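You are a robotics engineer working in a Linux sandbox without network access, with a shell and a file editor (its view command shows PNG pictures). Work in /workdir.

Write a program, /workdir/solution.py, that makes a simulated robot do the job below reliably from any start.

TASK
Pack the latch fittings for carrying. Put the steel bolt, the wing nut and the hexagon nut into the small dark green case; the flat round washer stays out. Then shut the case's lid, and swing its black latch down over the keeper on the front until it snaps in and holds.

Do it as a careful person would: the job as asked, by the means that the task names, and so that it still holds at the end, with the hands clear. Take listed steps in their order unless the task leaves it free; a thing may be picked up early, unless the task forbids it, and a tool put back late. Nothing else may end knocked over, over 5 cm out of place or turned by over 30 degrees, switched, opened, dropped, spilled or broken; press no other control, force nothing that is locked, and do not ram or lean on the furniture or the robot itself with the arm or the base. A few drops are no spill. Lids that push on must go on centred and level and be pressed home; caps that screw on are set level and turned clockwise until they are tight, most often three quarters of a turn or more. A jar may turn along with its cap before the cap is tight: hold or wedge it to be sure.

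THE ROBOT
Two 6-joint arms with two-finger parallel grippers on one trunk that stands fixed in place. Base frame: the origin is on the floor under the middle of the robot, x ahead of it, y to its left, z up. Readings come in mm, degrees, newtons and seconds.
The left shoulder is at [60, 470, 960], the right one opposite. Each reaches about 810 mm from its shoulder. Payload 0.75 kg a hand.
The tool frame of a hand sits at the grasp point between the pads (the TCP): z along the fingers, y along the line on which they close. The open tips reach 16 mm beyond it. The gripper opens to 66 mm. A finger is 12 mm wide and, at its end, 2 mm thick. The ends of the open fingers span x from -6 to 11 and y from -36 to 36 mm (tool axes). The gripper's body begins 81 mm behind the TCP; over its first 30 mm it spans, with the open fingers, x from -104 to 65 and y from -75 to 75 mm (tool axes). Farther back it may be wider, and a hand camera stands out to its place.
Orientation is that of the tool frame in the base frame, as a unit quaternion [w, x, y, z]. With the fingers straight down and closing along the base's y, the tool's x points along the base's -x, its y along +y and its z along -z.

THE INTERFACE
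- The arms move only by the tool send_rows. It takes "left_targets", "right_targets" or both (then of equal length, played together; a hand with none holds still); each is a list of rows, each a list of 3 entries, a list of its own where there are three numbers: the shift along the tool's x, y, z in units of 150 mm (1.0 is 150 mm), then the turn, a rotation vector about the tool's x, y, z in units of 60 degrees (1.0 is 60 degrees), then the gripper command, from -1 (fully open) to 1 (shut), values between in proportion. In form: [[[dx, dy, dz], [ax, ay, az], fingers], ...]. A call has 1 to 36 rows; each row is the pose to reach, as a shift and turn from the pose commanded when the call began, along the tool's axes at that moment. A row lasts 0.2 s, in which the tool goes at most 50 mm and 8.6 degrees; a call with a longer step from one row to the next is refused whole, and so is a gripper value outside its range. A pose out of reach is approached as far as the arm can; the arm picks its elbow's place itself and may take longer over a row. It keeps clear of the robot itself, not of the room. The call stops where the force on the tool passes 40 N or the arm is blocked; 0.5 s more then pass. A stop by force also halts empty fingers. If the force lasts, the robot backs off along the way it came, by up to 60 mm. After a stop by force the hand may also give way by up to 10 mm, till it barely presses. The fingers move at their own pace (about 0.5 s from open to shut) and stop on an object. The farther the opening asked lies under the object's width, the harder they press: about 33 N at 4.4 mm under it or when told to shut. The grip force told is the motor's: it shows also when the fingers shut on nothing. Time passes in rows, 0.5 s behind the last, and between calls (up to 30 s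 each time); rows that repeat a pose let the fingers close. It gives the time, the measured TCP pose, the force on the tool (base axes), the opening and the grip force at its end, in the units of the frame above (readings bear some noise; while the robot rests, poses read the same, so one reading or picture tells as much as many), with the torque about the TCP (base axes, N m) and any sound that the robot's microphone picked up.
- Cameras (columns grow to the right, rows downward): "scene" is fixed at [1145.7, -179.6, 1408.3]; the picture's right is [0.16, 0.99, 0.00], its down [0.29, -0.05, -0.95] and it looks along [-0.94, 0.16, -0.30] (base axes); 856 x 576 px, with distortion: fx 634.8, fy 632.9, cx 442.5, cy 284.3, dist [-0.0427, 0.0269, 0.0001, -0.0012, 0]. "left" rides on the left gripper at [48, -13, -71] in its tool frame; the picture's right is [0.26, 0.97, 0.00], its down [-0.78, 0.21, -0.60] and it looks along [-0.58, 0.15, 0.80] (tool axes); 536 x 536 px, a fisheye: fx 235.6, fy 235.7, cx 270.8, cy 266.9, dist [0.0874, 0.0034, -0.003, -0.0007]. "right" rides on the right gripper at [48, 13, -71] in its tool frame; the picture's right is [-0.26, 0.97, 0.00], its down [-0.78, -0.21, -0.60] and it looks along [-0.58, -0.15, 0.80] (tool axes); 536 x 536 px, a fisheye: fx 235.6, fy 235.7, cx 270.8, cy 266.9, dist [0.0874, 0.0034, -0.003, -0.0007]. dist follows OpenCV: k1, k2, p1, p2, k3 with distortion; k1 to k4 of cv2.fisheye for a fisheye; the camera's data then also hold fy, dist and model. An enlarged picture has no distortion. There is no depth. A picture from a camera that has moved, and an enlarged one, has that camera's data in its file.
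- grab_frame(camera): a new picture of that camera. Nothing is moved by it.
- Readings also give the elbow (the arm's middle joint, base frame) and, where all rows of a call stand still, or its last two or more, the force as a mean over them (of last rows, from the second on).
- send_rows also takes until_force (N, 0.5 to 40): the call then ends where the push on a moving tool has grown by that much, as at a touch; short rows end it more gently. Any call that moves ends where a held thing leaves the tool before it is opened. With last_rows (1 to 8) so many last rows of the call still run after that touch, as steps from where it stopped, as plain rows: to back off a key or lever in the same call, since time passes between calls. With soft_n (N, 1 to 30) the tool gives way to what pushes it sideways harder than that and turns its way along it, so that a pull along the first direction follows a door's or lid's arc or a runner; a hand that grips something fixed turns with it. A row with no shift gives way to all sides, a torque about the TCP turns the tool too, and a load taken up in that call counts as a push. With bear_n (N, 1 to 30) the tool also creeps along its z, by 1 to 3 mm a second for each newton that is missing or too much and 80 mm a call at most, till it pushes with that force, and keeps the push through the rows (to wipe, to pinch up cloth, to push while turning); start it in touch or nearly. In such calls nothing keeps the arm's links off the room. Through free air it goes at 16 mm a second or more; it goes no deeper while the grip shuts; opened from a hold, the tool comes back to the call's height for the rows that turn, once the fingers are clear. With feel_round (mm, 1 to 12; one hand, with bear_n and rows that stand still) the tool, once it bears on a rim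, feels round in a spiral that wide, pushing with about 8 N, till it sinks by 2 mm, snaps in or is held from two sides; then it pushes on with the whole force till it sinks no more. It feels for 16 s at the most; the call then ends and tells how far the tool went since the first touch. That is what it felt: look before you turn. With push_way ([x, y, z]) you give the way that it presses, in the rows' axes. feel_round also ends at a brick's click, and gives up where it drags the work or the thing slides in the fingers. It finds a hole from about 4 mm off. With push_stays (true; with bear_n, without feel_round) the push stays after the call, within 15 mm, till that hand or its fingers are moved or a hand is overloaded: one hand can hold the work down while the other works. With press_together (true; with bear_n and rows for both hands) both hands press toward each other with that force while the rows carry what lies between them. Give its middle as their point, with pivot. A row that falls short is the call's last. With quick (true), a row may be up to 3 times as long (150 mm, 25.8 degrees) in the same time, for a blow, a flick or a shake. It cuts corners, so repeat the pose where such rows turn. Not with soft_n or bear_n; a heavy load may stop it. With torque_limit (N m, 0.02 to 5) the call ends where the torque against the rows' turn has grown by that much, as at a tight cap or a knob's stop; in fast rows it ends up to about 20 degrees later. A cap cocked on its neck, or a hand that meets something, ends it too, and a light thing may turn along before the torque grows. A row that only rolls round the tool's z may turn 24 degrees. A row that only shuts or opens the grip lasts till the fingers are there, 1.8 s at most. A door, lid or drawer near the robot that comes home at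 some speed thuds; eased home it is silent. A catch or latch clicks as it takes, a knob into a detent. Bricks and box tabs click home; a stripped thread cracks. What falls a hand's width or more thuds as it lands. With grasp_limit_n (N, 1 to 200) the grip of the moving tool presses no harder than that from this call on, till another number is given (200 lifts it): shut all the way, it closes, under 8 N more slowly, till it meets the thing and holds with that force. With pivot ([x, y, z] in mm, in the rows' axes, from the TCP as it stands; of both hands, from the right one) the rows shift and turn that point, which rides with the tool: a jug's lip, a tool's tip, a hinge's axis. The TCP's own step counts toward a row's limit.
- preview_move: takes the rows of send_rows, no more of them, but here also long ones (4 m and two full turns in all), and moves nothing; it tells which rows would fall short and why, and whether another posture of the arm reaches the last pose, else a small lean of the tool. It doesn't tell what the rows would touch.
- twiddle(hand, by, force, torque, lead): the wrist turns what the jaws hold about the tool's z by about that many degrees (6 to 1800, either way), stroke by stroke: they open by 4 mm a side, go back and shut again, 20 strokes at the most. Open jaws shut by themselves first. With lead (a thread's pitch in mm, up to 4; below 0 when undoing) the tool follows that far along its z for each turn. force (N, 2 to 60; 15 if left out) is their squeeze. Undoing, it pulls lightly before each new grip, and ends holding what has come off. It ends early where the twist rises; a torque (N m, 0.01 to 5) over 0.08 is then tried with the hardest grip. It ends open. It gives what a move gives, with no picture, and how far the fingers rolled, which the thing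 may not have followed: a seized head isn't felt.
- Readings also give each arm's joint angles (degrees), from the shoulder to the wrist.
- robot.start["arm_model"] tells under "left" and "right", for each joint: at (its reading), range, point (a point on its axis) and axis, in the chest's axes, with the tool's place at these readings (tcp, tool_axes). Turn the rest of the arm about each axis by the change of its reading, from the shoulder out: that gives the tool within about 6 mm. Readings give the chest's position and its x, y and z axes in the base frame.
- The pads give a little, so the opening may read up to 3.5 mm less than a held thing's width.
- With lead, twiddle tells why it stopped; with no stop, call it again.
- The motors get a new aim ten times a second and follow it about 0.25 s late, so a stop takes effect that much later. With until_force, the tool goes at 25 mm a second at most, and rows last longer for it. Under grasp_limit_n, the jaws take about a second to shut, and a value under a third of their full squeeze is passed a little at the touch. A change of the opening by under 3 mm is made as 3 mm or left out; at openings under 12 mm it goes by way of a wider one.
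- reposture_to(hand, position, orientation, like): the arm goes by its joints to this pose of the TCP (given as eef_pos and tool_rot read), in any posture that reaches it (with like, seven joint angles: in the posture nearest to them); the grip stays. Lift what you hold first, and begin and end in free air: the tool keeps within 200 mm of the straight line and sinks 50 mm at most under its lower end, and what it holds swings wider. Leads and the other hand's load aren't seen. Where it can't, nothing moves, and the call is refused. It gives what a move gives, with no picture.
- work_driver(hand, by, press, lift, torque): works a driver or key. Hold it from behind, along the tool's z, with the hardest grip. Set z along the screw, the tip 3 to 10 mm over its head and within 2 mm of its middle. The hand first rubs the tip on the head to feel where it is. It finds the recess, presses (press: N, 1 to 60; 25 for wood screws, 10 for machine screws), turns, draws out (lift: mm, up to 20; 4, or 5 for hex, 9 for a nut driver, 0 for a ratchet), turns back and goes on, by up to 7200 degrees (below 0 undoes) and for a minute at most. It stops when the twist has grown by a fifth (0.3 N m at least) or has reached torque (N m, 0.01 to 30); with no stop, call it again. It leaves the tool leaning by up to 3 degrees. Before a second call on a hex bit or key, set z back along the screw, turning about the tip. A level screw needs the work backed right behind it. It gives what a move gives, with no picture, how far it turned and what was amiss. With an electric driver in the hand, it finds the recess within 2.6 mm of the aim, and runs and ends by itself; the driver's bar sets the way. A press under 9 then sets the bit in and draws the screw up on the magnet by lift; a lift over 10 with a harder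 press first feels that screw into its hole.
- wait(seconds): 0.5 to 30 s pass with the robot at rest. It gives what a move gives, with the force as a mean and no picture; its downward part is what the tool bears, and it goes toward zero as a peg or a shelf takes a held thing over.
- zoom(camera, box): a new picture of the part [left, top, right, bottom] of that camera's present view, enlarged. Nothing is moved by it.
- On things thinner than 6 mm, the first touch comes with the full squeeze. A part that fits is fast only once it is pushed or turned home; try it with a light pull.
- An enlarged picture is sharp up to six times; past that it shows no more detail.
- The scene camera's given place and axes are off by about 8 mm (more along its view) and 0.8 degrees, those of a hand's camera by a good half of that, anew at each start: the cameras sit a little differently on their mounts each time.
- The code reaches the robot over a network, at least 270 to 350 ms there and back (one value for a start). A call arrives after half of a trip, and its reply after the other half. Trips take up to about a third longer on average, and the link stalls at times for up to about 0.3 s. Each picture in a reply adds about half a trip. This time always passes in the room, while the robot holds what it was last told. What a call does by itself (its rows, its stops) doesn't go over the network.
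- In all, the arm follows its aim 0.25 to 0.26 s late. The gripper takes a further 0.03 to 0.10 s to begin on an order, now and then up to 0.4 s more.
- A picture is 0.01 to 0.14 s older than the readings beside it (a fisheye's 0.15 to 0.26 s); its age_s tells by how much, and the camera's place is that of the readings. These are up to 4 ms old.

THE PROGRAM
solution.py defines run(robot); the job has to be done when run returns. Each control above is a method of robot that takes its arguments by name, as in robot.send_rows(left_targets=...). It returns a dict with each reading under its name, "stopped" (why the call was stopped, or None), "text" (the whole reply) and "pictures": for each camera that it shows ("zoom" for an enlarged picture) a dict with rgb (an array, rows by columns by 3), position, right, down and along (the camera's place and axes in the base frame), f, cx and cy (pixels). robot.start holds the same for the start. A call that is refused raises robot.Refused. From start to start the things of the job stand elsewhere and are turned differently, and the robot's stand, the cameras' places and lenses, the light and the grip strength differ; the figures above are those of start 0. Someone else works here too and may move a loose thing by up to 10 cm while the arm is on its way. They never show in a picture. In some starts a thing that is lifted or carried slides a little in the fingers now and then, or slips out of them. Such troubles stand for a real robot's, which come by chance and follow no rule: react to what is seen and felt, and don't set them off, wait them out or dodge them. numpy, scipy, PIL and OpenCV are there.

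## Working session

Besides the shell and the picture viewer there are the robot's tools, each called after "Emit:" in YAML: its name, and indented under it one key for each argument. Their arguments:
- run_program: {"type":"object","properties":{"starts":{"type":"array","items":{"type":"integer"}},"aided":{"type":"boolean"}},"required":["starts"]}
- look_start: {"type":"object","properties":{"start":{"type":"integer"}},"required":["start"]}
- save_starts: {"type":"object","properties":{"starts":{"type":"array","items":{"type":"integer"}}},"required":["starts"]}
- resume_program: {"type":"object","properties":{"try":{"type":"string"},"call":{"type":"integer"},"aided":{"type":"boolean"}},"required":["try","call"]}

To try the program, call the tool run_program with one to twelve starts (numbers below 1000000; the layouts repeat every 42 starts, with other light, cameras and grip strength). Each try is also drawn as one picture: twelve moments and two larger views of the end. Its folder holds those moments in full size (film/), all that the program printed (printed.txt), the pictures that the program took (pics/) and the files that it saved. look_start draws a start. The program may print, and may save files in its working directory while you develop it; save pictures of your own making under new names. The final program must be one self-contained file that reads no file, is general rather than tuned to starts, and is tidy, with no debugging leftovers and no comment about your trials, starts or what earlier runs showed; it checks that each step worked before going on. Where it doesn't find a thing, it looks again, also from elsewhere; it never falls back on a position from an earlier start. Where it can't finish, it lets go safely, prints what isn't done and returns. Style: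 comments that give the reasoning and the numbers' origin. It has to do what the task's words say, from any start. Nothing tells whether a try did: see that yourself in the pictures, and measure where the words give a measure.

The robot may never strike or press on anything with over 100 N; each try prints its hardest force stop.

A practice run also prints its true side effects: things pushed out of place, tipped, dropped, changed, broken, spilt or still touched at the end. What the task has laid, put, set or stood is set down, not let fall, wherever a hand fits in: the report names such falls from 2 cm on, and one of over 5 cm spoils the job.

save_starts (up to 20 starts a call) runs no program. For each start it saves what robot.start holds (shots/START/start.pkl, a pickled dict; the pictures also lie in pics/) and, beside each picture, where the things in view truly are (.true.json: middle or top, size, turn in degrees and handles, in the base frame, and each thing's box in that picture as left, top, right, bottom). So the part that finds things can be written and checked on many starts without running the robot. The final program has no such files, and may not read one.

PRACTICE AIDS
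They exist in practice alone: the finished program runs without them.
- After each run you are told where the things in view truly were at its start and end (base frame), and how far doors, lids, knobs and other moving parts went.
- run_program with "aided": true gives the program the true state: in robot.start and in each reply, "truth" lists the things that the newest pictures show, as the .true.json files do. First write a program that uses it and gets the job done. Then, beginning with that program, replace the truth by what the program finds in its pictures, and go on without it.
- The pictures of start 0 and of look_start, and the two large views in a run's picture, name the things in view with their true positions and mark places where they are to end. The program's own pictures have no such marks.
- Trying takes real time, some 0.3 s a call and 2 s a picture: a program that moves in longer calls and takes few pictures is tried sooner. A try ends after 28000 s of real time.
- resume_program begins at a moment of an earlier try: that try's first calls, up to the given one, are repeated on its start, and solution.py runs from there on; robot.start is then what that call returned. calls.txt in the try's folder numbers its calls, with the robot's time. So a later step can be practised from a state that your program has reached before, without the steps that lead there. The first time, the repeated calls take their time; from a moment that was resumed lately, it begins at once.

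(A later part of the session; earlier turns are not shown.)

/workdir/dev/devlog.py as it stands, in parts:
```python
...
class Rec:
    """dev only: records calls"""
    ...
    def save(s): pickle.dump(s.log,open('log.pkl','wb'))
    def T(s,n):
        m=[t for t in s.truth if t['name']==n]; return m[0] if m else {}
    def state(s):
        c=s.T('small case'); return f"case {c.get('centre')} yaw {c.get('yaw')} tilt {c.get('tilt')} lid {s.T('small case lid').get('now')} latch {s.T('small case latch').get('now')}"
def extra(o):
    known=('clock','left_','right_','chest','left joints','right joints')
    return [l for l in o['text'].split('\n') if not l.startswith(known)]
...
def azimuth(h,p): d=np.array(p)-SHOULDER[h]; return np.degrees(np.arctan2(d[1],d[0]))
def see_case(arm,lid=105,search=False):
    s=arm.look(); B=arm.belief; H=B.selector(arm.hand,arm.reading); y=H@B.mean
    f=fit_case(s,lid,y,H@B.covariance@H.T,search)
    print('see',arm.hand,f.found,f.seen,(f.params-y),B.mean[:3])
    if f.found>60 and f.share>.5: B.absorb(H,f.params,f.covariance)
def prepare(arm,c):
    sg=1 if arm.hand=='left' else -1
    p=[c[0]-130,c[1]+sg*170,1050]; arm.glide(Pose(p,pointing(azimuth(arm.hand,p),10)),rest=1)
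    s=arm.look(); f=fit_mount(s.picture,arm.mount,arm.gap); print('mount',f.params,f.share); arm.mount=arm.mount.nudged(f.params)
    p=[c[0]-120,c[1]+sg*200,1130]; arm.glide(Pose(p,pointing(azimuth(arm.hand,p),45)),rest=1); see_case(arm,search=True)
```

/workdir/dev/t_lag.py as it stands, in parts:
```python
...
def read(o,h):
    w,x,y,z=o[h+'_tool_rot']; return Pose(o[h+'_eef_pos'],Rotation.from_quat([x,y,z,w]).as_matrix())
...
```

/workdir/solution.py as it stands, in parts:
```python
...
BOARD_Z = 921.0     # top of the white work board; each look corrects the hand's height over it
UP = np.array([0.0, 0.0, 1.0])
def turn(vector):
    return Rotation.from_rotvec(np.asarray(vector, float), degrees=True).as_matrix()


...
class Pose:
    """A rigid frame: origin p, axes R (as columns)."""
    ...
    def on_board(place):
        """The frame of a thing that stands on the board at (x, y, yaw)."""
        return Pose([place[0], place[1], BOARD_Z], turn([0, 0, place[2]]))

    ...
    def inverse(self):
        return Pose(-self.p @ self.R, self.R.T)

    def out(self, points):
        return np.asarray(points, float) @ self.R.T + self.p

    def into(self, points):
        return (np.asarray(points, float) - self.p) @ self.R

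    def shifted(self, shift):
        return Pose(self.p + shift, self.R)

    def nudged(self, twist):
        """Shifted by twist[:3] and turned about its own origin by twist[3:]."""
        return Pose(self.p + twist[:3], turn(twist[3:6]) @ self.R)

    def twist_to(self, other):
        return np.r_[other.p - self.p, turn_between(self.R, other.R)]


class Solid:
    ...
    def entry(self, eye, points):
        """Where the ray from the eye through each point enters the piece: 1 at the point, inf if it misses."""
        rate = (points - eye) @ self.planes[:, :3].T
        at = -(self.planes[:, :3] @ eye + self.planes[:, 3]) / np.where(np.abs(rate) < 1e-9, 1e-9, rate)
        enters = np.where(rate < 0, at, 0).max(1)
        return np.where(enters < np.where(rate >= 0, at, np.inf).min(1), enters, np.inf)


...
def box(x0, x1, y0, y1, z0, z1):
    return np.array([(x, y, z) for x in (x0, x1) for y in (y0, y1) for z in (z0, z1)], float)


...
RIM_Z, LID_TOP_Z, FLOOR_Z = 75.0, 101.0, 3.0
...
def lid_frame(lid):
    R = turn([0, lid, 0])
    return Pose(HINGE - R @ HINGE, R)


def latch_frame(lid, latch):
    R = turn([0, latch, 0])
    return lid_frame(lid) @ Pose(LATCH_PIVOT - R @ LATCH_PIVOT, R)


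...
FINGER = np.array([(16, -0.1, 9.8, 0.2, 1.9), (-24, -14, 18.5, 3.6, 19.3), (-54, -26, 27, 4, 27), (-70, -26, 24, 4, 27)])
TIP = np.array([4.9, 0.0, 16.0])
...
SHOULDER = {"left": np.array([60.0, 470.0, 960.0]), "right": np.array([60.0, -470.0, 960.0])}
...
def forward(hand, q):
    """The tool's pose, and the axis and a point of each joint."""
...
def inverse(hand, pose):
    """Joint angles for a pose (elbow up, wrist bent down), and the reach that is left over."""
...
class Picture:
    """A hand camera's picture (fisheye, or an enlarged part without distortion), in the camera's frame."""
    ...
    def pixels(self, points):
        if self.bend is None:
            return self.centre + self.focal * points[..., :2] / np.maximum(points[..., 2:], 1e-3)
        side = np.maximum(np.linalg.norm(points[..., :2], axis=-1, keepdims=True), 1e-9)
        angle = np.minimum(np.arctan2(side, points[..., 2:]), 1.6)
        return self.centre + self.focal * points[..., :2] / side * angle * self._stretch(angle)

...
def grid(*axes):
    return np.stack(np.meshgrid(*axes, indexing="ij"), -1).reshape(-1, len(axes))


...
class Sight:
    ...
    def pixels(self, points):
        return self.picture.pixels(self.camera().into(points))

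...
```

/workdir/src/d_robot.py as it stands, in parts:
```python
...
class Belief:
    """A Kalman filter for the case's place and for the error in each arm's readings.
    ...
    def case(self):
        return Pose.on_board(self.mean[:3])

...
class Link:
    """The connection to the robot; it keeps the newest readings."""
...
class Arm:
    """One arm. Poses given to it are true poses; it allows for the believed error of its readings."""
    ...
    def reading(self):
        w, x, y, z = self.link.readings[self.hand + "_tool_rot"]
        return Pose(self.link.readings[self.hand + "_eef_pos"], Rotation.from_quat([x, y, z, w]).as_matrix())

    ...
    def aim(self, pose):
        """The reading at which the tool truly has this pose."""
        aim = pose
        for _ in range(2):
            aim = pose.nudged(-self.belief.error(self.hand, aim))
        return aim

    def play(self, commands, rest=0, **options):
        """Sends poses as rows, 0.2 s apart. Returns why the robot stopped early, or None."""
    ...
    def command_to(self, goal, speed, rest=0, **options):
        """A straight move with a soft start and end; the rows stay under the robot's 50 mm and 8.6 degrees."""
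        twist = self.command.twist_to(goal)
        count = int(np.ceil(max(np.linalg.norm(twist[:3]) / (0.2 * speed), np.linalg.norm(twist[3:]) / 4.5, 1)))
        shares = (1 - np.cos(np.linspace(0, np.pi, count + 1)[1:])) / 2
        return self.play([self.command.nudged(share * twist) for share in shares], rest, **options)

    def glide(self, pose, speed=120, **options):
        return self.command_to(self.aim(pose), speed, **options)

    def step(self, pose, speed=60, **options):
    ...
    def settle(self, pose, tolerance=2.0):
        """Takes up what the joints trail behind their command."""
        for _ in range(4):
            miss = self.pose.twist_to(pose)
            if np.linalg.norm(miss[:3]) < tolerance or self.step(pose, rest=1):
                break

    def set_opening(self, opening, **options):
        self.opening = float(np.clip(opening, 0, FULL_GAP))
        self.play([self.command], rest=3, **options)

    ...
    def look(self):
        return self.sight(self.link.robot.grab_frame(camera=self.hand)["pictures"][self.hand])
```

View /workdir/dev/m0.png

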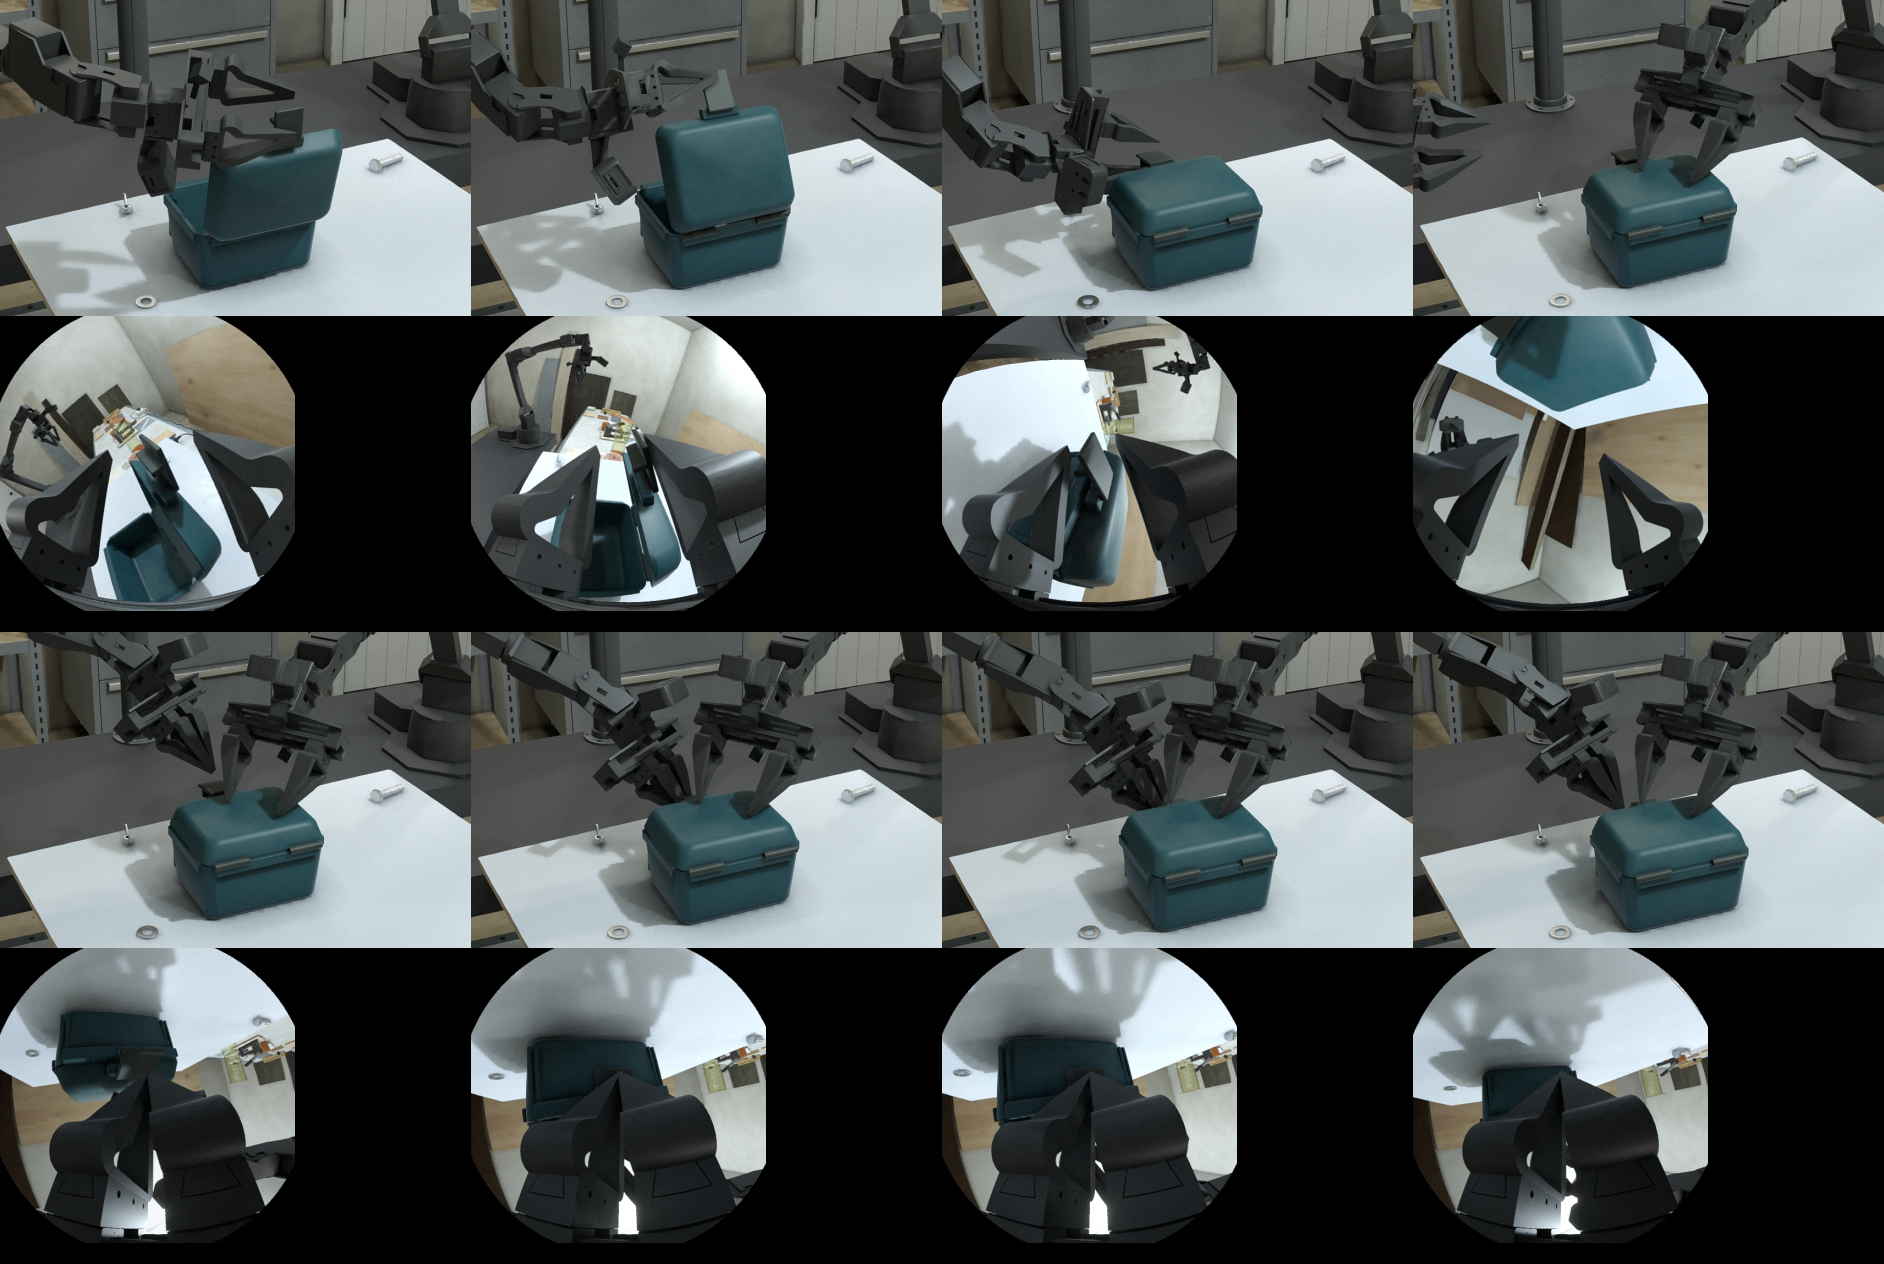

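```bash
cd /workdir && python - <<'EOF'
import pickle,numpy as np
np.set_printoptions(linewidth=200,suppress=True,precision=1)
L=pickle.load(open('runs/011_start19/log.pkl','rb'))
on=False
for i,(n,kw,o) in enumerate(L):
    if 'bear_n' in kw: on=True; print(o['text']); print([k for k in o if not k.startswith(('left','right'))])
    if n=='send_rows' and (on or 'bear_n' in L[min(i+1,len(L)-1)][1]):
        print(i,o['clock'],np.array(o['left_eef_pos']),np.array(o['left_ft_force']),o['left_ft_torque'],'|',np.array(o['right_eef_pos']),np.array(o['right_ft_force']))
for n,kw,o in L:
    if 'thud' in o.get('text',''): print({k:v for k,v in o.items() if not k.startswith(('left','right','truth','text'))})
print([t for t in L[0][2]['truth'] if 'case' in t['name']])
EOF
```

```text
43 81.7 [ 454.2  -55.5 1042.6] [ 0.4  1.  -8.4] [-0.32, -0.19, -0.03] | [ 371.1 -261.4 1062.8] [-3.7  2.2 -5.3]
clock: 84.5
left_eef_pos: [453.3, -56.0, 1037.9]
left_tool_rot: [0.37, 0.447, 0.797, -0.168]
left_ft_force: [10.6, -15.6, 14.8]
left_mean force: [12.57, -17.22, 9.8]
left_still pressing with: 15
left_ft_torque: [0.13, 0.34, -0.08]
left_finger_gap: 66.0
left_grip_force: 0.1
left_joint angles: [53.0, 31.9, 0.0, 60.3, 0.9, 39.9, -6.0]
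left_elbow: [185.9, 303.2, 1183.2]
right_eef_pos: [371.1, -261.4, 1062.8]
right_tool_rot: [-0.145, 0.11, 0.77, 0.612]
right_ft_force: [-3.2, 1.5, -6.0]
right_mean force: [-3.44, 1.99, -5.73]
right_ft_torque: [-0.13, -0.14, -0.44]
right_finger_gap: 49.9
right_grip_force: 0.1
right_joint angles: [2.4, 2.2, 0.0, 118.5, 78.2, 86.3, -9.3]
right_elbow: [130.9, -466.9, 1257.0]
left joints allow a turn about the tool's z of: [170.0, -180.0]
chest position: [-0.1, 0.0, 960.0]
chest axes: [[1.0, 0.0, 0.0002], [0.0, 1.0, 0.0], [-0.0002, 0.0, 1.0]]
['stopped', 'text', 'clock', 'chest position', 'chest axes', 'truth', 'pictures']
44 84.5 [ 453.3  -56.  1037.9] [ 10.6 -15.6  14.8] [0.13, 0.34, -0.08] | [ 371.1 -261.4 1062.8] [-3.2  1.5 -6. ]
46 90.7 [ 453.8  -56.2 1037.6] [  9.3 -13.   20. ] [0.13, 0.28, 0.01] | [ 323.3  -72.6 1098. ] [ -2.3 -12.5  -5.5]
48 93.5 [ 453.8  -56.2 1037.6] [  8.2 -12.7  19.7] [0.13, 0.29, 0.02] | [ 335.8  -64.9 1049.2] [-1.8  0.8  5.1]
49 94.7 [ 453.8  -56.2 1037.6] [  9.3 -12.8  19.6] [0.17, 0.3, -0.01] | [ 335.1  -66.2 1043.6] [-1.3  0.8  7.1]
52 97.2 [ 453.8  -56.2 1037.6] [  9.7 -12.1  20. ] [0.16, 0.25, 0.01] | [ 336.3  -65.7 1029.7] [-1.8  1.5  6.8]
53 98.5 [ 453.8  -56.1 1037.6] [  9.8 -13.   20.1] [0.13, 0.27, 0.0] | [ 337.1  -66.2 1021.2] [-1.2  0.9  6.9]
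54 99.8 [ 453.8  -56.1 1037.6] [  9.3 -13.3  18.9] [0.14, 0.27, -0.02] | [ 339.1  -65.8 1010.6] [-1.4 -0.4  5.2]
55 101.2 [ 453.8  -56.1 1037.6] [  8.6 -13.6  18.7] [0.13, 0.28, -0.03] | [ 343.   -66.2 1002.3] [-4.  -0.7  4.1]
56 102.2 [ 453.8  -56.1 1037.6] [  8.4 -12.9  20.7] [0.17, 0.29, 0.04] | [346.6 -64.7 998.7] [-1.8  1.7  6.4]
57 103.6 [ 453.8  -56.1 1037.6] [  8.7 -12.8  18.3] [0.08, 0.28, 0.03] | [350.  -65.3 993.7] [-6.3 -2.3  4.9]
58 104.7 [ 453.8  -56.1 1037.5] [  8.6 -11.1  17.3] [0.11, 0.26, -0.02] | [349.8 -64.3 991.9] [-11.7  -9.    1.8]
59 106.0 [ 454.   -55.8 1037.3] [ 5.  -7.4 16.6] [-0.13, 0.14, 0.02] | [357.5 -66.2 990.1] [-11.1 -10.5   1.7]
60 107.0 [ 453.9  -55.6 1037.3] [ 3.4 -5.3 14.9] [-0.24, 0.03, 0.02] | [359.9 -65.1 990.7] [-10.9  -9.9   1.5]
63 109.1 [ 453.8  -55.5 1037.3] [ 3.1 -4.7 14.4] [-0.39, -0.03, 0.06] | [362.1 -65.2 991.7] [-12.4 -11.    0.6]
64 110.1 [ 453.8  -55.4 1037.3] [ 2.6 -3.4 14.2] [-0.43, -0.02, 0.03] | [364.7 -64.3 991.5] [-13.5 -10.6   1.8]
65 111.2 [ 453.8  -55.3 1037.3] [ 1.7 -3.  14.8] [-0.45, -0.04, -0.01] | [366.7 -64.4 991.6] [-10.4  -9.8   0.5]
66 112.2 [ 453.8  -55.2 1037.5] [ 2.5 -2.4 13.2] [-0.34, -0.06, -0.02] | [368.8 -64.3 992.3] [-12.4 -10.3   1.7]
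67 113.2 [ 453.8  -55.2 1037.5] [ 1.5 -2.3 13.7] [-0.18, 0.07, -0.05] | [370.8 -64.8 992. ] [-11.5 -10.3   1.2]
68 114.3 [ 453.9  -55.2 1037.4] [ 1.4 -1.4 14.5] [-0.45, -0.07, 0.04] | [371.8 -64.7 991.6] [-12.3 -10.4   0.7]
69 115.4 [ 453.9  -55.1 1037.5] [ 0.3 -2.  13.3] [-0.4, -0.05, 0.04] | [374.1 -64.  990.9] [-12.7  -9.6   0.9]
70 116.6 [ 453.9  -55.1 1037.4] [ 0.9 -1.1 12.9] [-0.44, -0.08, 0.0] | [375.9 -64.1 991.3] [-12.8  -9.5   1. ]
73 119.8 [ 454.   -55.  1037.4] [ 1.6 -1.  14.2] [-0.32, -0.05, -0.02] | [317.9 -65.3 980.5] [ 9.  12.9 -3.2]
76 122.6 [ 453.   -52.1 1065.8] [-13.6  19.4  -7.5] [-0.35, -0.2, -0.02] | [317.7 -65.3 980.5] [ 8.1 12.7 -3.2]
{'stopped': None, 'clock': 59.1, 'chest position': [0.0, 0.0, 960.0], 'chest axes': [[1.0, 0.0, 0.0], [0.0, 1.0, 0.0], [0.0, 0.0, 1.0]], 'heard': 'thud', 'pictures': {}}
[{'name': 'small case', 'centre': [445.0, -76.0, 958.0], 'size': [150.0, 130.0, 75.0], 'yaw': -89.0, 'tilt': 0, 'foot_top_z': [921.0, 996.0]}, {'name': 'small case lid', 'centre': [548.0, -74.0, 1054.0], 'handles': [[558.0, -123.0, 1112.0]], 'moves': 'turns', 'axis': [-0.02, 1.0, 0.0], 'pivot': [514.0, -75.0, 997.0], 'now': 105.0, 'shut_open': [0.0, 105.0]}, {'name': 'small case latch', 'centre': [566.0, -74.0, 1139.0], 'handles': [[569.0, -73.0, 1156.0]], 'moves': 'turns', 'axis': [-0.02, 1.0, 0.0], 'pivot': [557.0, -74.0, 1120.0], 'now': 80.0, 'shut_open': [0.0, 80.0]}]
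```

```bash
cd /workdir && python - <<'EOF'
import pickle
s=pickle.load(open('shots/0/start.pkl','rb'))
am=s['arm_model']['right']
print(am.keys() if isinstance(am,dict) else am)
for j in am.get('joints',[]): print(j)
EOF
cat > src/c_room.py <<'EOF'


# ---------------------------------------------------------------------------
# Keeping clear: the hand as points, the things on the board as blocks
# ---------------------------------------------------------------------------

def skin(corners, step):
    """Points over the faces of a solid with eight corners, ordered as box() gives them."""
    corners = np.reshape(corners, (2, 2, 2, 3))
    lengths = [np.linalg.norm(np.diff(corners, axis=k), axis=-1).max() for k in range(3)]
    at = grid(*[np.linspace(0, 1, int(np.ceil(length / step)) + 1) for length in lengths])
    at = at[np.any((at == 0) | (at == 1), 1)]
    return np.einsum("ni,nj,nk,ijkd->nd", *[np.c_[1 - at[:, k], at[:, k]] for k in range(3)], corners)


# The gripper behind its fingers (tool frame), measured on pictures and checked against the data sheet.
HAND_BODY = np.concatenate([skin(box(*sides), 12) for sides in (
    (-25, 25, -76, 76, -100, -65), (-35, 35, -76, 76, -108, -100),      # the fingers' rail and its plate
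    (35, 66, -25, 25, -92, -68), (-104, -35, -23, 23, -135, -85),       # the two cameras
    (-35, 25, -28, 28, -225, -108))])                                   # the wrist
FINGER_SKIN = np.concatenate([skin([(x, y, z) for z, x0, x1, y0, y1 in pair for x in (x0, x1) for y in (y0, y1)], step)
                              for pair, step in zip(zip(FINGER, FINGER[1:]), (4, 7, 10))])


def hand_points(gap):
    finger = FINGER_SKIN + [0, gap / 2, 0]
    return np.concatenate([finger, finger * [1, -1, 1], HAND_BODY])


def block_distance(points, sides, radius=0.0):
    """How far points lie outside a block (x from, x to, y from, ...) with rounded edges; negative inside."""
    beyond = np.maximum(np.array(sides[0::2]) - points, points - np.array(sides[1::2])) + radius
    return np.linalg.norm(np.maximum(beyond, 0), axis=-1) + np.minimum(beyond.max(-1), 0) - radius


CAVITY = (-47, 56, -66, 66, FLOOR_Z, 500)


class Room:
    """What stands on the board: the case with its lid and latch, and other blocks as (frame, sides)."""

    def __init__(self, case, lid, latch, blocks=()):
        self.case = case
        self.blocks = [(case @ lid_frame(lid), (-56, 66, -75, 75, RIM_Z, LID_TOP_Z), 8)]
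        if latch is not None:
            self.blocks.append((case @ latch_frame(lid, latch), (-71, -57, -16, 16, 43, 90), 0))
        self.blocks += [(frame, sides, 0) for frame, sides in blocks]

    def distance(self, points):
        local = self.case.into(points)
        tray = np.maximum(block_distance(local, (-57, 65, -77.6, 77.6, -50, RIM_Z + 7), 7), local[..., 2] - RIM_Z)
        nearest = [np.maximum(tray, -block_distance(local, CAVITY, 8)),
                   block_distance(local, (-65, -50, -63, 63, 64, RIM_Z)),       # the keeper
                   block_distance(local, (65, 73, -64, 64, 72, 80))]            # the hinge
        return np.min(nearest + [block_distance(frame.into(points), *block) for frame, *block in self.blocks], axis=0)

    def slack(self, pose, points):
        """The least room round these tool points. The farther from the fingertips, the less surely
        their place is known (about 3 degrees), and only the tips may come down to the board."""
        placed, back = pose.out(points), np.linalg.norm(points - TIP * [1, 0, 1], axis=1)
        over_board = np.where(points[:, 2] < -20, placed[:, 2] - BOARD_Z, np.inf)
        return float((np.minimum(self.distance(placed), over_board) - 0.05 * back).min())


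DOWN = np.diag([-1.0, 1.0, -1.0])


def pointing(azimuth, tilt, roll=0.0):
    """A tool orientation: fingers leaning out of straight down by `tilt`, toward `azimuth`."""
    return turn([0, 0, azimuth]) @ turn([0, -tilt, 0]) @ DOWN @ turn([0, 0, roll])


def at_tip(point, R):
    """The tool's pose with the middle of its fingertips at this point."""
    return Pose(np.asarray(point, float) - R @ TIP, R)


def bearing(hand, point):
    x, y = np.asarray(point[:2]) - SHOULDER[hand][:2]
    return np.degrees(np.arctan2(y, x))


def freedom(hand, pose):
    """How well the arm reaches a pose: the least margin (mm or degrees) to its stretched length,
    to the ends of its joints and to the straight wrist, where the forearm would have to spin."""
    q, spare = inverse(hand, pose)
    return min(spare, q[1] + 80, 165 - q[2], 160 - abs(q[3]), 2 * (q[4] - 8), 133 - q[4], 175 - abs(q[5]))


def eased(count):
    return (1 - np.cos(np.linspace(0, np.pi, count + 1)[1:])) / 2


def joint_path(hand, stations, stride):
    """Poses along straight lines in joint space, which keep the wrist off its ends, with steps of at
    most `stride` mm and 7 degrees (a row may have 50 mm and 8.6 degrees)."""
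    path = []
    angles = [inverse(hand, pose)[0] for pose in stations]
    for start, end in zip(angles, angles[1:]):
        count = 2
        while True:
            leg = [forward(hand, start + share * (end - start))[0] for share in np.r_[0, eased(count)]]
            steps = np.array([a.twist_to(b) for a, b in zip(leg, leg[1:])])
            excess = max(np.linalg.norm(steps[:, :3], axis=1).max() / stride, np.linalg.norm(steps[:, 3:], axis=1).max() / 7)
            if excess <= 1:
                break
            count = int(count * excess) + 1
        path += leg[1:]
    return path


def drawn_back(hand, pose, rise):
    """A pose higher up, pulled toward the shoulder as far as the reach demands."""
    inward = -turn([0, 0, bearing(hand, pose.p)])[:, 0]
    for back in range(0, 300, 15):
        raised = pose.shifted(rise * UP + back * inward)
        if inverse(hand, raised)[1] > 10:
            break
    return raised


def route(hand, start, goal, points, room):
    """Stations from start to goal: the plainest way that keeps clear, else the clearest one."""
    wanted = min(20, room.slack(start, points) - 3, room.slack(goal, points) - 3)
    leaves, arrives = ([[], [pose.shifted(-70 * pose.R[:, 2])]] + [[drawn_back(hand, pose, rise)] for rise in (50, 110, 190)]
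                       + [[pose.shifted(-90 * pose.R[:, 2]), drawn_back(hand, pose.shifted(-90 * pose.R[:, 2]), 130)]]
                       for pose in (start, goal))
    ways = [[start, *leave, *arrive[::-1], goal] for leave in leaves for arrive in arrives
            if all(freedom(hand, pose) > 0 for pose in leave + arrive)]
    ways.sort(key=lambda way: sum(np.linalg.norm(a.p - b.p) + 30 for a, b in zip(way, way[1:])))
    best = (-np.inf, ways[0])
    for way in ways:
        slack = min(room.slack(pose, points) for pose in joint_path(hand, way, 25))
        if slack >= wanted:
            return way
        best = max(best, (slack, way), key=lambda entry: entry[0])
    return best[1]
EOF
python - <<'EOF'
import re
p='/workdir/src/d_robot.py'; s=open(p).read()
s=s.replace('''        shares = (1 - np.cos(np.linspace(0, np.pi, count + 1)[1:])) / 2
        return self.play([self.command.nudged(share * twist) for share in shares], rest, **options)

    def glide(self, pose, speed=120, **options):
        return self.command_to(self.aim(pose), speed, **options)
''','''        return self.play([self.command.nudged(share * twist) for share in eased(count)], rest, **options)

    def glide(self, pose, speed=120, **options):
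        return self.command_to(self.aim(pose), speed, **options)

    def travel(self, goal, room, load=np.zeros((0, 3)), stride=42):
        """A move through free air round what stands on the board; `load` gives a held thing's points."""
        points = np.concatenate([hand_points(self.gap), load])
        stations = route(self.hand, self.pose, goal, points, room)
        return self.play(joint_path(self.hand, [self.command] + [self.aim(pose) for pose in stations[1:]], stride), rest=1)
''')
open(p,'w').write(s)
p='/workdir/dev/devlog.py'; s=open(p).read()
s=re.sub(r"DOWN=np.diag.*\ndef pointing.*\ndef at_tip.*\ndef azimuth.*\n","azimuth=bearing\n",s)
open(p,'w').write(s)
EOF
cat > dev/exp6.py <<'EOF'
def run(robot):
    robot=Rec(robot); link=Link(robot); B=Belief()
    c=robot.T('small case')['centre']; hand='left' if c[1]>-10 else 'right'; sg=1 if hand=='left' else -1
    other='right' if sg>0 else 'left'
    L=Arm(link,B,hand); O=Arm(link,B,other); prepare(O,c); O.glide(O.home); prepare(L,c)
    def rep(t,A=L): print(t,B.case.into(A.pose.out(TIP)),'lead',(A.command.p-A.reading.p),'F',np.round(link.readings[A.hand+'_ft_force']),robot.state(),extra(link.readings),link.readings['stopped'])
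    def zs():
        p=Picture(robot.start['pictures']['scene']); u=p.pixels(p.told.into(B.case.out([0,0,130]))); h=p.focal[0]*190/np.linalg.norm(p.told.p-B.case.p)
        robot.zoom(camera='scene',box=[int(u[0]-h),int(u[1]-h),int(u[0]+h),int(u[1]+h)])
    def P(a,y):
        ob=np.radians(np.interp(a,[0,105],[-15,25]))
        z=np.array([0,-sg*np.cos(ob),np.sin(ob)]); x=np.array([-1.,0,0]); R=np.array([x,np.cross(z,x),z]).T
        return B.case@lid_frame(a)@at_tip(np.array([-94,0,85])-z*y,R)
    room=lambda lid: Room(B.case,lid,80)
    L.travel(P(105,80),room(105)); see_case(L)
    L.settle(P(105,50)); L.step(P(105,-5)); L.settle(P(105,-5))
    L.set_opening(36)
    lead=L.reading.twist_to(L.command)
    L.play([L.aim(P(a,-5)) for a in np.r_[np.arange(102,12,-3),np.arange(12,-3,-1.5)]],rest=1); rep('shut')
    L.set_opening(50); L.step(P(0,80),40); rep('out')
    # backstop
    pts=hand_points(0)
    for d in (10,0,-10,-20,-30):
        R=pointing(-sg*(90+d),55); x=66
        while room(0).distance((B.case@at_tip([x,sg*20,35],R)).out(pts)).min()<3: x+=1
        if freedom(hand,B.case@at_tip([x+15,sg*20,35],R))>12: break
    print('backstop',d,x)
    S=lambda dx,back=0: B.case@at_tip(np.array([x+dx,sg*20,35])-back*R[:,2],R)
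    L.opening=0; L.travel(S(10,110),room(0)); see_case(L,0); L.step(S(12)); see_case(L,0); L.settle(S(0)); rep('stop')
    for az,tilt in ((30,50),(40,50),(45,55),(50,60),(55,65),(60,68)):
        RQ=pointing(sg*az,tilt)
        if freedom(other,B.case@at_tip([-50,0,53],RQ))>12: break
    print('push',az,tilt)
    def Q(a,off=0):
        f=latch_frame(0,a); n=RQ.T@f.R[:,0]; lead=((pts-TIP)@n).max()
        return B.case@at_tip(f.out([-71-off-lead,0,53]),RQ)
    O.opening=0; O.travel(Q(80,70),room(0)); see_case(O,0); O.settle(Q(80,15)); rep('above',O); zs()
    for a in (65,50,35,20,10,5):
        O.step(Q(a),30); rep(a,O)
    O.look(); zs()
    for k in range(16):
        O.command_to(O.command.shifted(B.case.R[:,0]*3),20); rep('push',O); print('     stop',B.case.into(L.pose.out(TIP)),np.round(link.readings[hand+'_ft_force']))
        if link.readings['stopped'] or robot.T('small case latch')['now']<1: break
    O.look(); zs()
    O.glide(Q(0,50),60); rep('back',O); O.look(); zs()
    L.glide(S(15,110),60); rep('free')
    robot.save()
EOF
cat > dev/build.sh <<'EOF'
#!/bin/sh
cd /workdir && cat src/*.py "$@" > solution.py && python -c "import ast;ast.parse(open('solution.py').read())"
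EOF
chmod +x dev/build.sh; dev/build.sh dev/devlog.py dev/exp6.py; python - <<'EOF'
import sys,time; sys.path.insert(0,'/workdir')
from solution import *
print(len(hand_points(0)))
r=Room(Pose.on_board([435,0,0]),105,80); P=Pose([300,470,1157],DOWN); G=at_tip([560,60,1150],pointing(-70,85,90))
t=time.time(); [r.slack(P,hand_points(0)) for i in range(100)]; print(time.time()-t)
t=time.time(); w=route('left',P,G,hand_points(66),r); print(len(w),time.time()-t,freedom('left',P),freedom('left',G),len(joint_path('left',w,42)))
EOF
```

```text
dict_keys(['at', 'range', 'point', 'axis', 'slides', 'tcp', 'tool_axes'])
2194
0.15597963333129883
2 0.1092214584350586 24.668726813805847 1.657307320819939 51
```

```bash
cd /workdir && python - <<'EOF'
import pickle
s=pickle.load(open('shots/0/start.pkl','rb'))
am=s['arm_model']['right']
print(am['range'],am['at'])
EOF
```

```text
[[-175.0, 175.0], [-104.0, 70.0], [0.0, 0.0], [2.0, 178.0], [-175.0, 175.0], [-105.0, 126.0], [-175.0, 175.0]] [0.01, -19.34, 0.0, 90.99, 0.15, 108.83, 0.11]
```

Emit:
run_program:
  starts: [23,13]
  aided: true

```text
start 23: the program ran to its end; ended at 116 s after 63 calls; force stops 0; side effects: none; picture: runs/012_start23/film.png
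truly, at the start (base frame, mm): bolt middle [306.0, 244.0, 930.0], turned 66.0 degrees; small case middle [410.0, 49.0, 958.0], turned -92.0 degrees; wing nut middle [501.0, -112.0, 931.0], turned -122.0 degrees; nut middle [501.0, 167.0, 925.0], turned 30.0 degrees; small case lid middle [513.0, 46.0, 1054.0], turned to 105.0 degrees (shut 0.0, open 105.0); small case latch middle [531.0, 45.0, 1139.0], turned to 80.0 degrees (shut 0.0, open 80.0); glue spreader middle [575.0, 605.0, 1021.0], turned -65.0 degrees; used sanding disc middle [535.0, 455.0, 851.0], turned -90.0 degrees; grinder pad middle [535.0, 455.0, 844.0], turned to 0.0 degrees (shut 0.0, open 360.0); cut-off glue bottle middle [575.0, 605.0, 885.0], turned -90.0 degrees; washer middle [500.0, -160.0, 922.0], turned -90.0 degrees; laminate chip middle [390.0, -315.0, 751.0], turned -30.0 degrees; laminate chip middle [475.0, 535.0, 751.0], turned -65.0 degrees
truly, at the end (base frame, mm): bolt middle [306.0, 244.0, 930.0], turned 66.0 degrees; small case middle [438.0, 47.0, 958.0], turned -76.0 degrees; wing nut middle [501.0, -112.0, 931.0], turned -122.0 degrees; nut middle [501.0, 167.0, 925.0], turned 30.0 degrees; small case lid middle [443.0, 48.0, 1015.0], turned to -0.0 degrees (shut 0.0, open 105.0); small case latch middle [370.0, 30.0, 988.0], turned to 5.8 degrees (shut 0.0, open 80.0); laminated sleeve middle [483.0, 27.0, 835.0], turned -86.0 degrees; washer middle [500.0, -160.0, 922.0], turned -90.0 degrees; used sanding disc middle [535.0, 455.0, 851.0], turned -90.0 degrees; flat file middle [605.0, 375.0, 752.0], turned 3.0 degrees
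truly, parts that move: small case lid turns from 0 (shut) to 105 (open) degrees: 105 at the start, -0 to 105 on the way, -0 at the end; small case latch turns from 0 (shut) to 80 (open) degrees: 80 at the start, 4.3 to 80 on the way, 5.8 at the end; grinder pad turns from 0 (shut) to 360 (open) degrees: 0 at the start, 0 to 0 on the way, 0 at the end
 0 lid -0.0 latch 5.3 [] None
     stop [97.1 26.2 37.2] [26. -9. -1.]
push [-68.9   1.5  52.3] lead [ 9.5 -0.2  6.1] F [-12. -19.  -1.] case [438.0, 48.0, 958.0] yaw -81.0 tilt 0 lid -0.0 latch 5.4 [] None
     stop [96.8 26.  37.2] [ 25. -10.  -2.]
push [-67.5   3.   52.4] lead [11.  -1.8  5.9] F [-13. -20.  -2.] case [439.0, 49.0, 958.0] yaw -81.0 tilt 0 lid -0.0 latch 5.2 [] None
     stop [98.2 27.4 37.3] [ 25. -10.  -2.]
push [-66.2   3.2  52.4] lead [12.7 -2.1  5.9] F [-13. -19.  -1.] case [440.0, 50.0, 958.0] yaw -80.0 tilt 0 lid -0.0 latch 5.1 [] None
     stop [99.3 28.3 37. ] [26. -9. -1.]
push [-64.4   4.3  52.3] lead [13.8 -3.3  5.9] F [-16. -19.  -0.] case [442.0, 51.0, 958.0] yaw -80.0 tilt 0 lid -0.0 latch 5.0 [] None
     stop [100.6  29.8  37.5] [25. -8. -2.]
push [-62.9   5.4  52.1] lead [15.2 -4.5  6.1] F [-17. -20.   1.] case [443.0, 52.0, 958.0] yaw -80.0 tilt 0 lid -0.0 latch 4.9 [] None
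     stop [102.2  31.6  37.4] [26. -8. -2.]
push [-62.   6.  52.] lead [17.2 -5.2  6.2] F [-17. -20.  -1.] case [444.0, 53.0, 958.0] yaw -80.0 tilt 0 lid -0.0 latch 4.9 [] None
     stop [102.9  32.4  37.6] [27. -7. -1.]
push [-60.9   6.9  52.2] lead [19.  -6.2  5.9] F [-18. -19.   1.] case [445.0, 54.0, 958.0] yaw -80.0 tilt 0 lid -0.0 latch 4.8 [] None
     stop [104.   33.7  37.6] [26. -6. -1.]
push [-59.6   7.3  52. ] lead [20.6 -6.9  6.1] F [-20. -20.  -0.] case [447.0, 55.0, 958.0] yaw -79.0 tilt 0 lid -0.0 latch 4.7 [] None
     stop [105.1  34.7  37.6] [26. -6. -2.]
push [-58.7   7.7  52.1] lead [22.7 -7.4  6. ] F [-21. -20.   0.] case [447.0, 55.0, 958.0] yaw -79.0 tilt 0 lid -0.0 latch 4.6 [] None
     stop [105.8  35.7  37.7] [27. -5. -1.]
push [-56.7   8.6  52.1] lead [23.6 -8.3  5.9] F [-22. -22.   0.] case [449.0, 56.0, 958.0] yaw -79.0 tilt 0 lid -0.0 latch 4.5 [] None
     stop [107.2  37.3  37.6] [27. -4. -1.]
push [-55.5   9.4  51.7] lead [25.3 -9.2  6.2] F [-23. -22.  -0.] case [451.0, 57.0, 958.0] yaw -79.0 tilt 0 lid -0.0 latch 4.4 [] None
     stop [108.4  38.6  37.8] [27. -3. -1.]
push [-54.4  10.2  52. ] lead [ 27.1 -10.1   5.9] F [-24. -22.   1.] case [452.0, 58.0, 958.0] yaw -78.0 tilt 0 lid -0.0 latch 4.4 [] None
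     stop [109.4  39.8  37.7] [28. -4. -1.]
back [-126.     1.3   30. ] lead [-0.2 -1.7 22.7] F [ 6. 21. -2.] case [439.0, 47.0, 958.0] yaw -77.0 tilt 0 lid -0.0 latch 5.8 [] None
free [124.6 106.2  94.3] lead [-0.8  2.7  3.7] F [-28.   8.  -6.] case [438.0, 47.0, 958.0] yaw -76.0 tilt 0 lid -0.0 latch 5.8 [] None

start 13: the program ran to its end; ended at 116 s after 61 calls; force stops 0; side effects: none; picture: runs/012_start13/film.png
truly, at the start (base frame, mm): bolt middle [256.0, 72.0, 930.0], turned 147.0 degrees; small case middle [475.0, -212.0, 958.0], turned -92.0 degrees; wing nut middle [242.0, -279.0, 931.0], turned 27.0 degrees; nut middle [352.0, 60.0, 925.0], turned -42.0 degrees; small case lid middle [578.0, -216.0, 1054.0], turned to 105.0 degrees (shut 0.0, open 105.0); small case latch middle [596.0, -217.0, 1139.0], turned to 80.0 degrees (shut 0.0, open 80.0); glue spreader middle [525.0, 405.0, 1021.0], turned -65.0 degrees; washer middle [450.0, -360.0, 922.0], turned -90.0 degrees; cut-off glue bottle middle [525.0, 405.0, 885.0], turned -90.0 degrees; laminate chip middle [340.0, -515.0, 751.0], turned -30.0 degrees; used sanding disc middle [485.0, 255.0, 851.0], turned -90.0 degrees; grinder pad middle [485.0, 255.0, 844.0], turned to 0.0 degrees (shut 0.0, open 360.0); laminate chip middle [440.0, 425.0, 751.0], turned 30.0 degrees; laminate chip middle [425.0, 335.0, 751.0], turned -65.0 degrees; staple gun lever middle [523.0, 742.0, 878.0], turned to -0.0 degrees (shut 0.0, open 24.0)
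truly, at the end (base frame, mm): bolt middle [256.0, 72.0, 930.0], turned 147.0 degrees; small case middle [493.0, -218.0, 958.0], turned -97.0 degrees; wing nut middle [242.0, -279.0, 931.0], turned 27.0 degrees; nut middle [352.0, 60.0, 925.0], turned -42.0 degrees; small case lid middle [497.0, -219.0, 1015.0], turned to -0.0 degrees (shut 0.0, open 105.0); small case latch middle [411.0, -208.0, 1008.0], turned to 74.4 degrees (shut 0.0, open 80.0); washer middle [450.0, -360.0, 922.0], turned -90.0 degrees; laminated sleeve middle [433.0, -173.0, 835.0], turned -86.0 degrees
truly, parts that move: small case lid turns from 0 (shut) to 105 (open) degrees: 105 at the start, -0 to 105 on the way, -0 at the end; small case latch turns from 0 (shut) to 80 (open) degrees: 80 at the start, 74.1 to 80 on the way, 74.4 at the end; grinder pad turns from 0 (shut) to 360 (open) degrees: 0 at the start, 0 to 0 on the way, 0 at the end; staple gun lever turns from 0 (shut) to 24 (open) degrees: -0 at the start, -0 to -0 on the way, -0 at the end
9   0.3  52.1] lead [ -5.2 -29.1   3.5] F [-8. 24.  0.] case [493.0, -215.0, 958.0] yaw -97.0 tilt 0 lid -0.0 latch 74.2 [] None
     stop [ 92.4 -18.5  35.8] [26.  4. -2.]
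push [-80.9  -0.2  51.2] lead [ -5.2 -28.5   4.3] F [-10.  26.  -0.] case [493.0, -215.0, 958.0] yaw -97.0 tilt 0 lid -0.0 latch 74.2 [] None
     stop [ 92.4 -18.5  35.8] [26.  4. -2.]
push [-77.4   0.9  51. ] lead [ -5.7 -29.6   4.5] F [-10.  27.  -0.] case [493.0, -215.0, 958.0] yaw -97.0 tilt 0 lid -0.0 latch 74.1 [] None
     stop [ 92.4 -18.5  35.8] [27.  4. -1.]
push [-74.    0.4  50.7] lead [ -6.1 -29.    4.8] F [-11.  27.  -1.] case [493.0, -215.0, 958.0] yaw -97.0 tilt 0 lid -0.0 latch 74.1 [] None
     stop [ 92.4 -18.5  35.8] [26.  4. -1.]
push [-70.6   1.4  50.3] lead [ -6.6 -30.    5.2] F [-12.  27.  -0.] case [493.0, -215.0, 958.0] yaw -97.0 tilt 0 lid -0.0 latch 74.1 [] None
     stop [ 92.3 -18.5  35.9] [26.  3. -2.]
push [-67.8   1.7  49.7] lead [ -6.3 -30.2   5.8] F [-11.  26.  -0.] case [493.0, -215.0, 958.0] yaw -97.0 tilt 0 lid -0.0 latch 74.1 [] None
     stop [ 92.3 -18.5  35.9] [26.  4. -1.]
push [-66.4   1.1  49.5] lead [ -4.8 -29.6   5.9] F [-12.  29.  -2.] case [493.0, -215.0, 958.0] yaw -97.0 tilt 0 lid 0.0 latch 74.1 [] None
     stop [ 92.4 -18.5  35.9] [26.  3. -1.]
push [-63.9   1.9  49.4] lead [ -4.4 -30.5   5.9] F [-12.  25.  -2.] case [493.0, -216.0, 958.0] yaw -97.0 tilt 0 lid 0.1 latch 74.2 [] None
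     stop [ 92.4 -18.6  35.9] [26.  3. -0.]
push [-61.5   2.1  49.4] lead [ -3.8 -30.6   5.9] F [-13.  30.  -1.] case [492.0, -216.0, 958.0] yaw -96.0 tilt 0 lid 0.2 latch 74.2 [] None
     stop [ 92.4 -18.6  36. ] [26.  3. -0.]
push [-57.9   2.   51.1] lead [ -4.3 -30.4   4.2] F [-14.  29.  -1.] case [492.0, -217.0, 958.0] yaw -96.0 tilt 0 lid 0.2 latch 74.4 [] None
     stop [ 92.4 -18.6  36.1] [26.  3. -2.]
push [-55.9   0.9  49.8] lead [ -3.3 -29.3   5.5] F [-15.  30.  -2.] case [492.0, -217.0, 958.0] yaw -96.0 tilt 0 lid 0.1 latch 74.4 [] None
     stop [ 92.4 -18.7  36.1] [25.  4. -1.]
push [-55.4   0.3  49.5] lead [ -0.8 -28.9   5.8] F [-15.  27.  -1.] case [492.0, -218.0, 958.0] yaw -96.0 tilt 0 lid 0.2 latch 74.4 [] None
     stop [ 92.5 -18.9  36.4] [25.  2. -1.]
back [-140.8   24.9   21.9] lead [ -8.5 -23.8  30.8] F [  7. -22.  -8.] case [493.0, -218.0, 958.0] yaw -97.0 tilt 0 lid -0.0 latch 74.4 [] None
free [ 124.5 -107.1   95.3] lead [-1.  -1.6  2.8] F [-30.   3.  -6.] case [493.0, -218.0, 958.0] yaw -97.0 tilt 0 lid -0.0 latch 74.4 [] None
```

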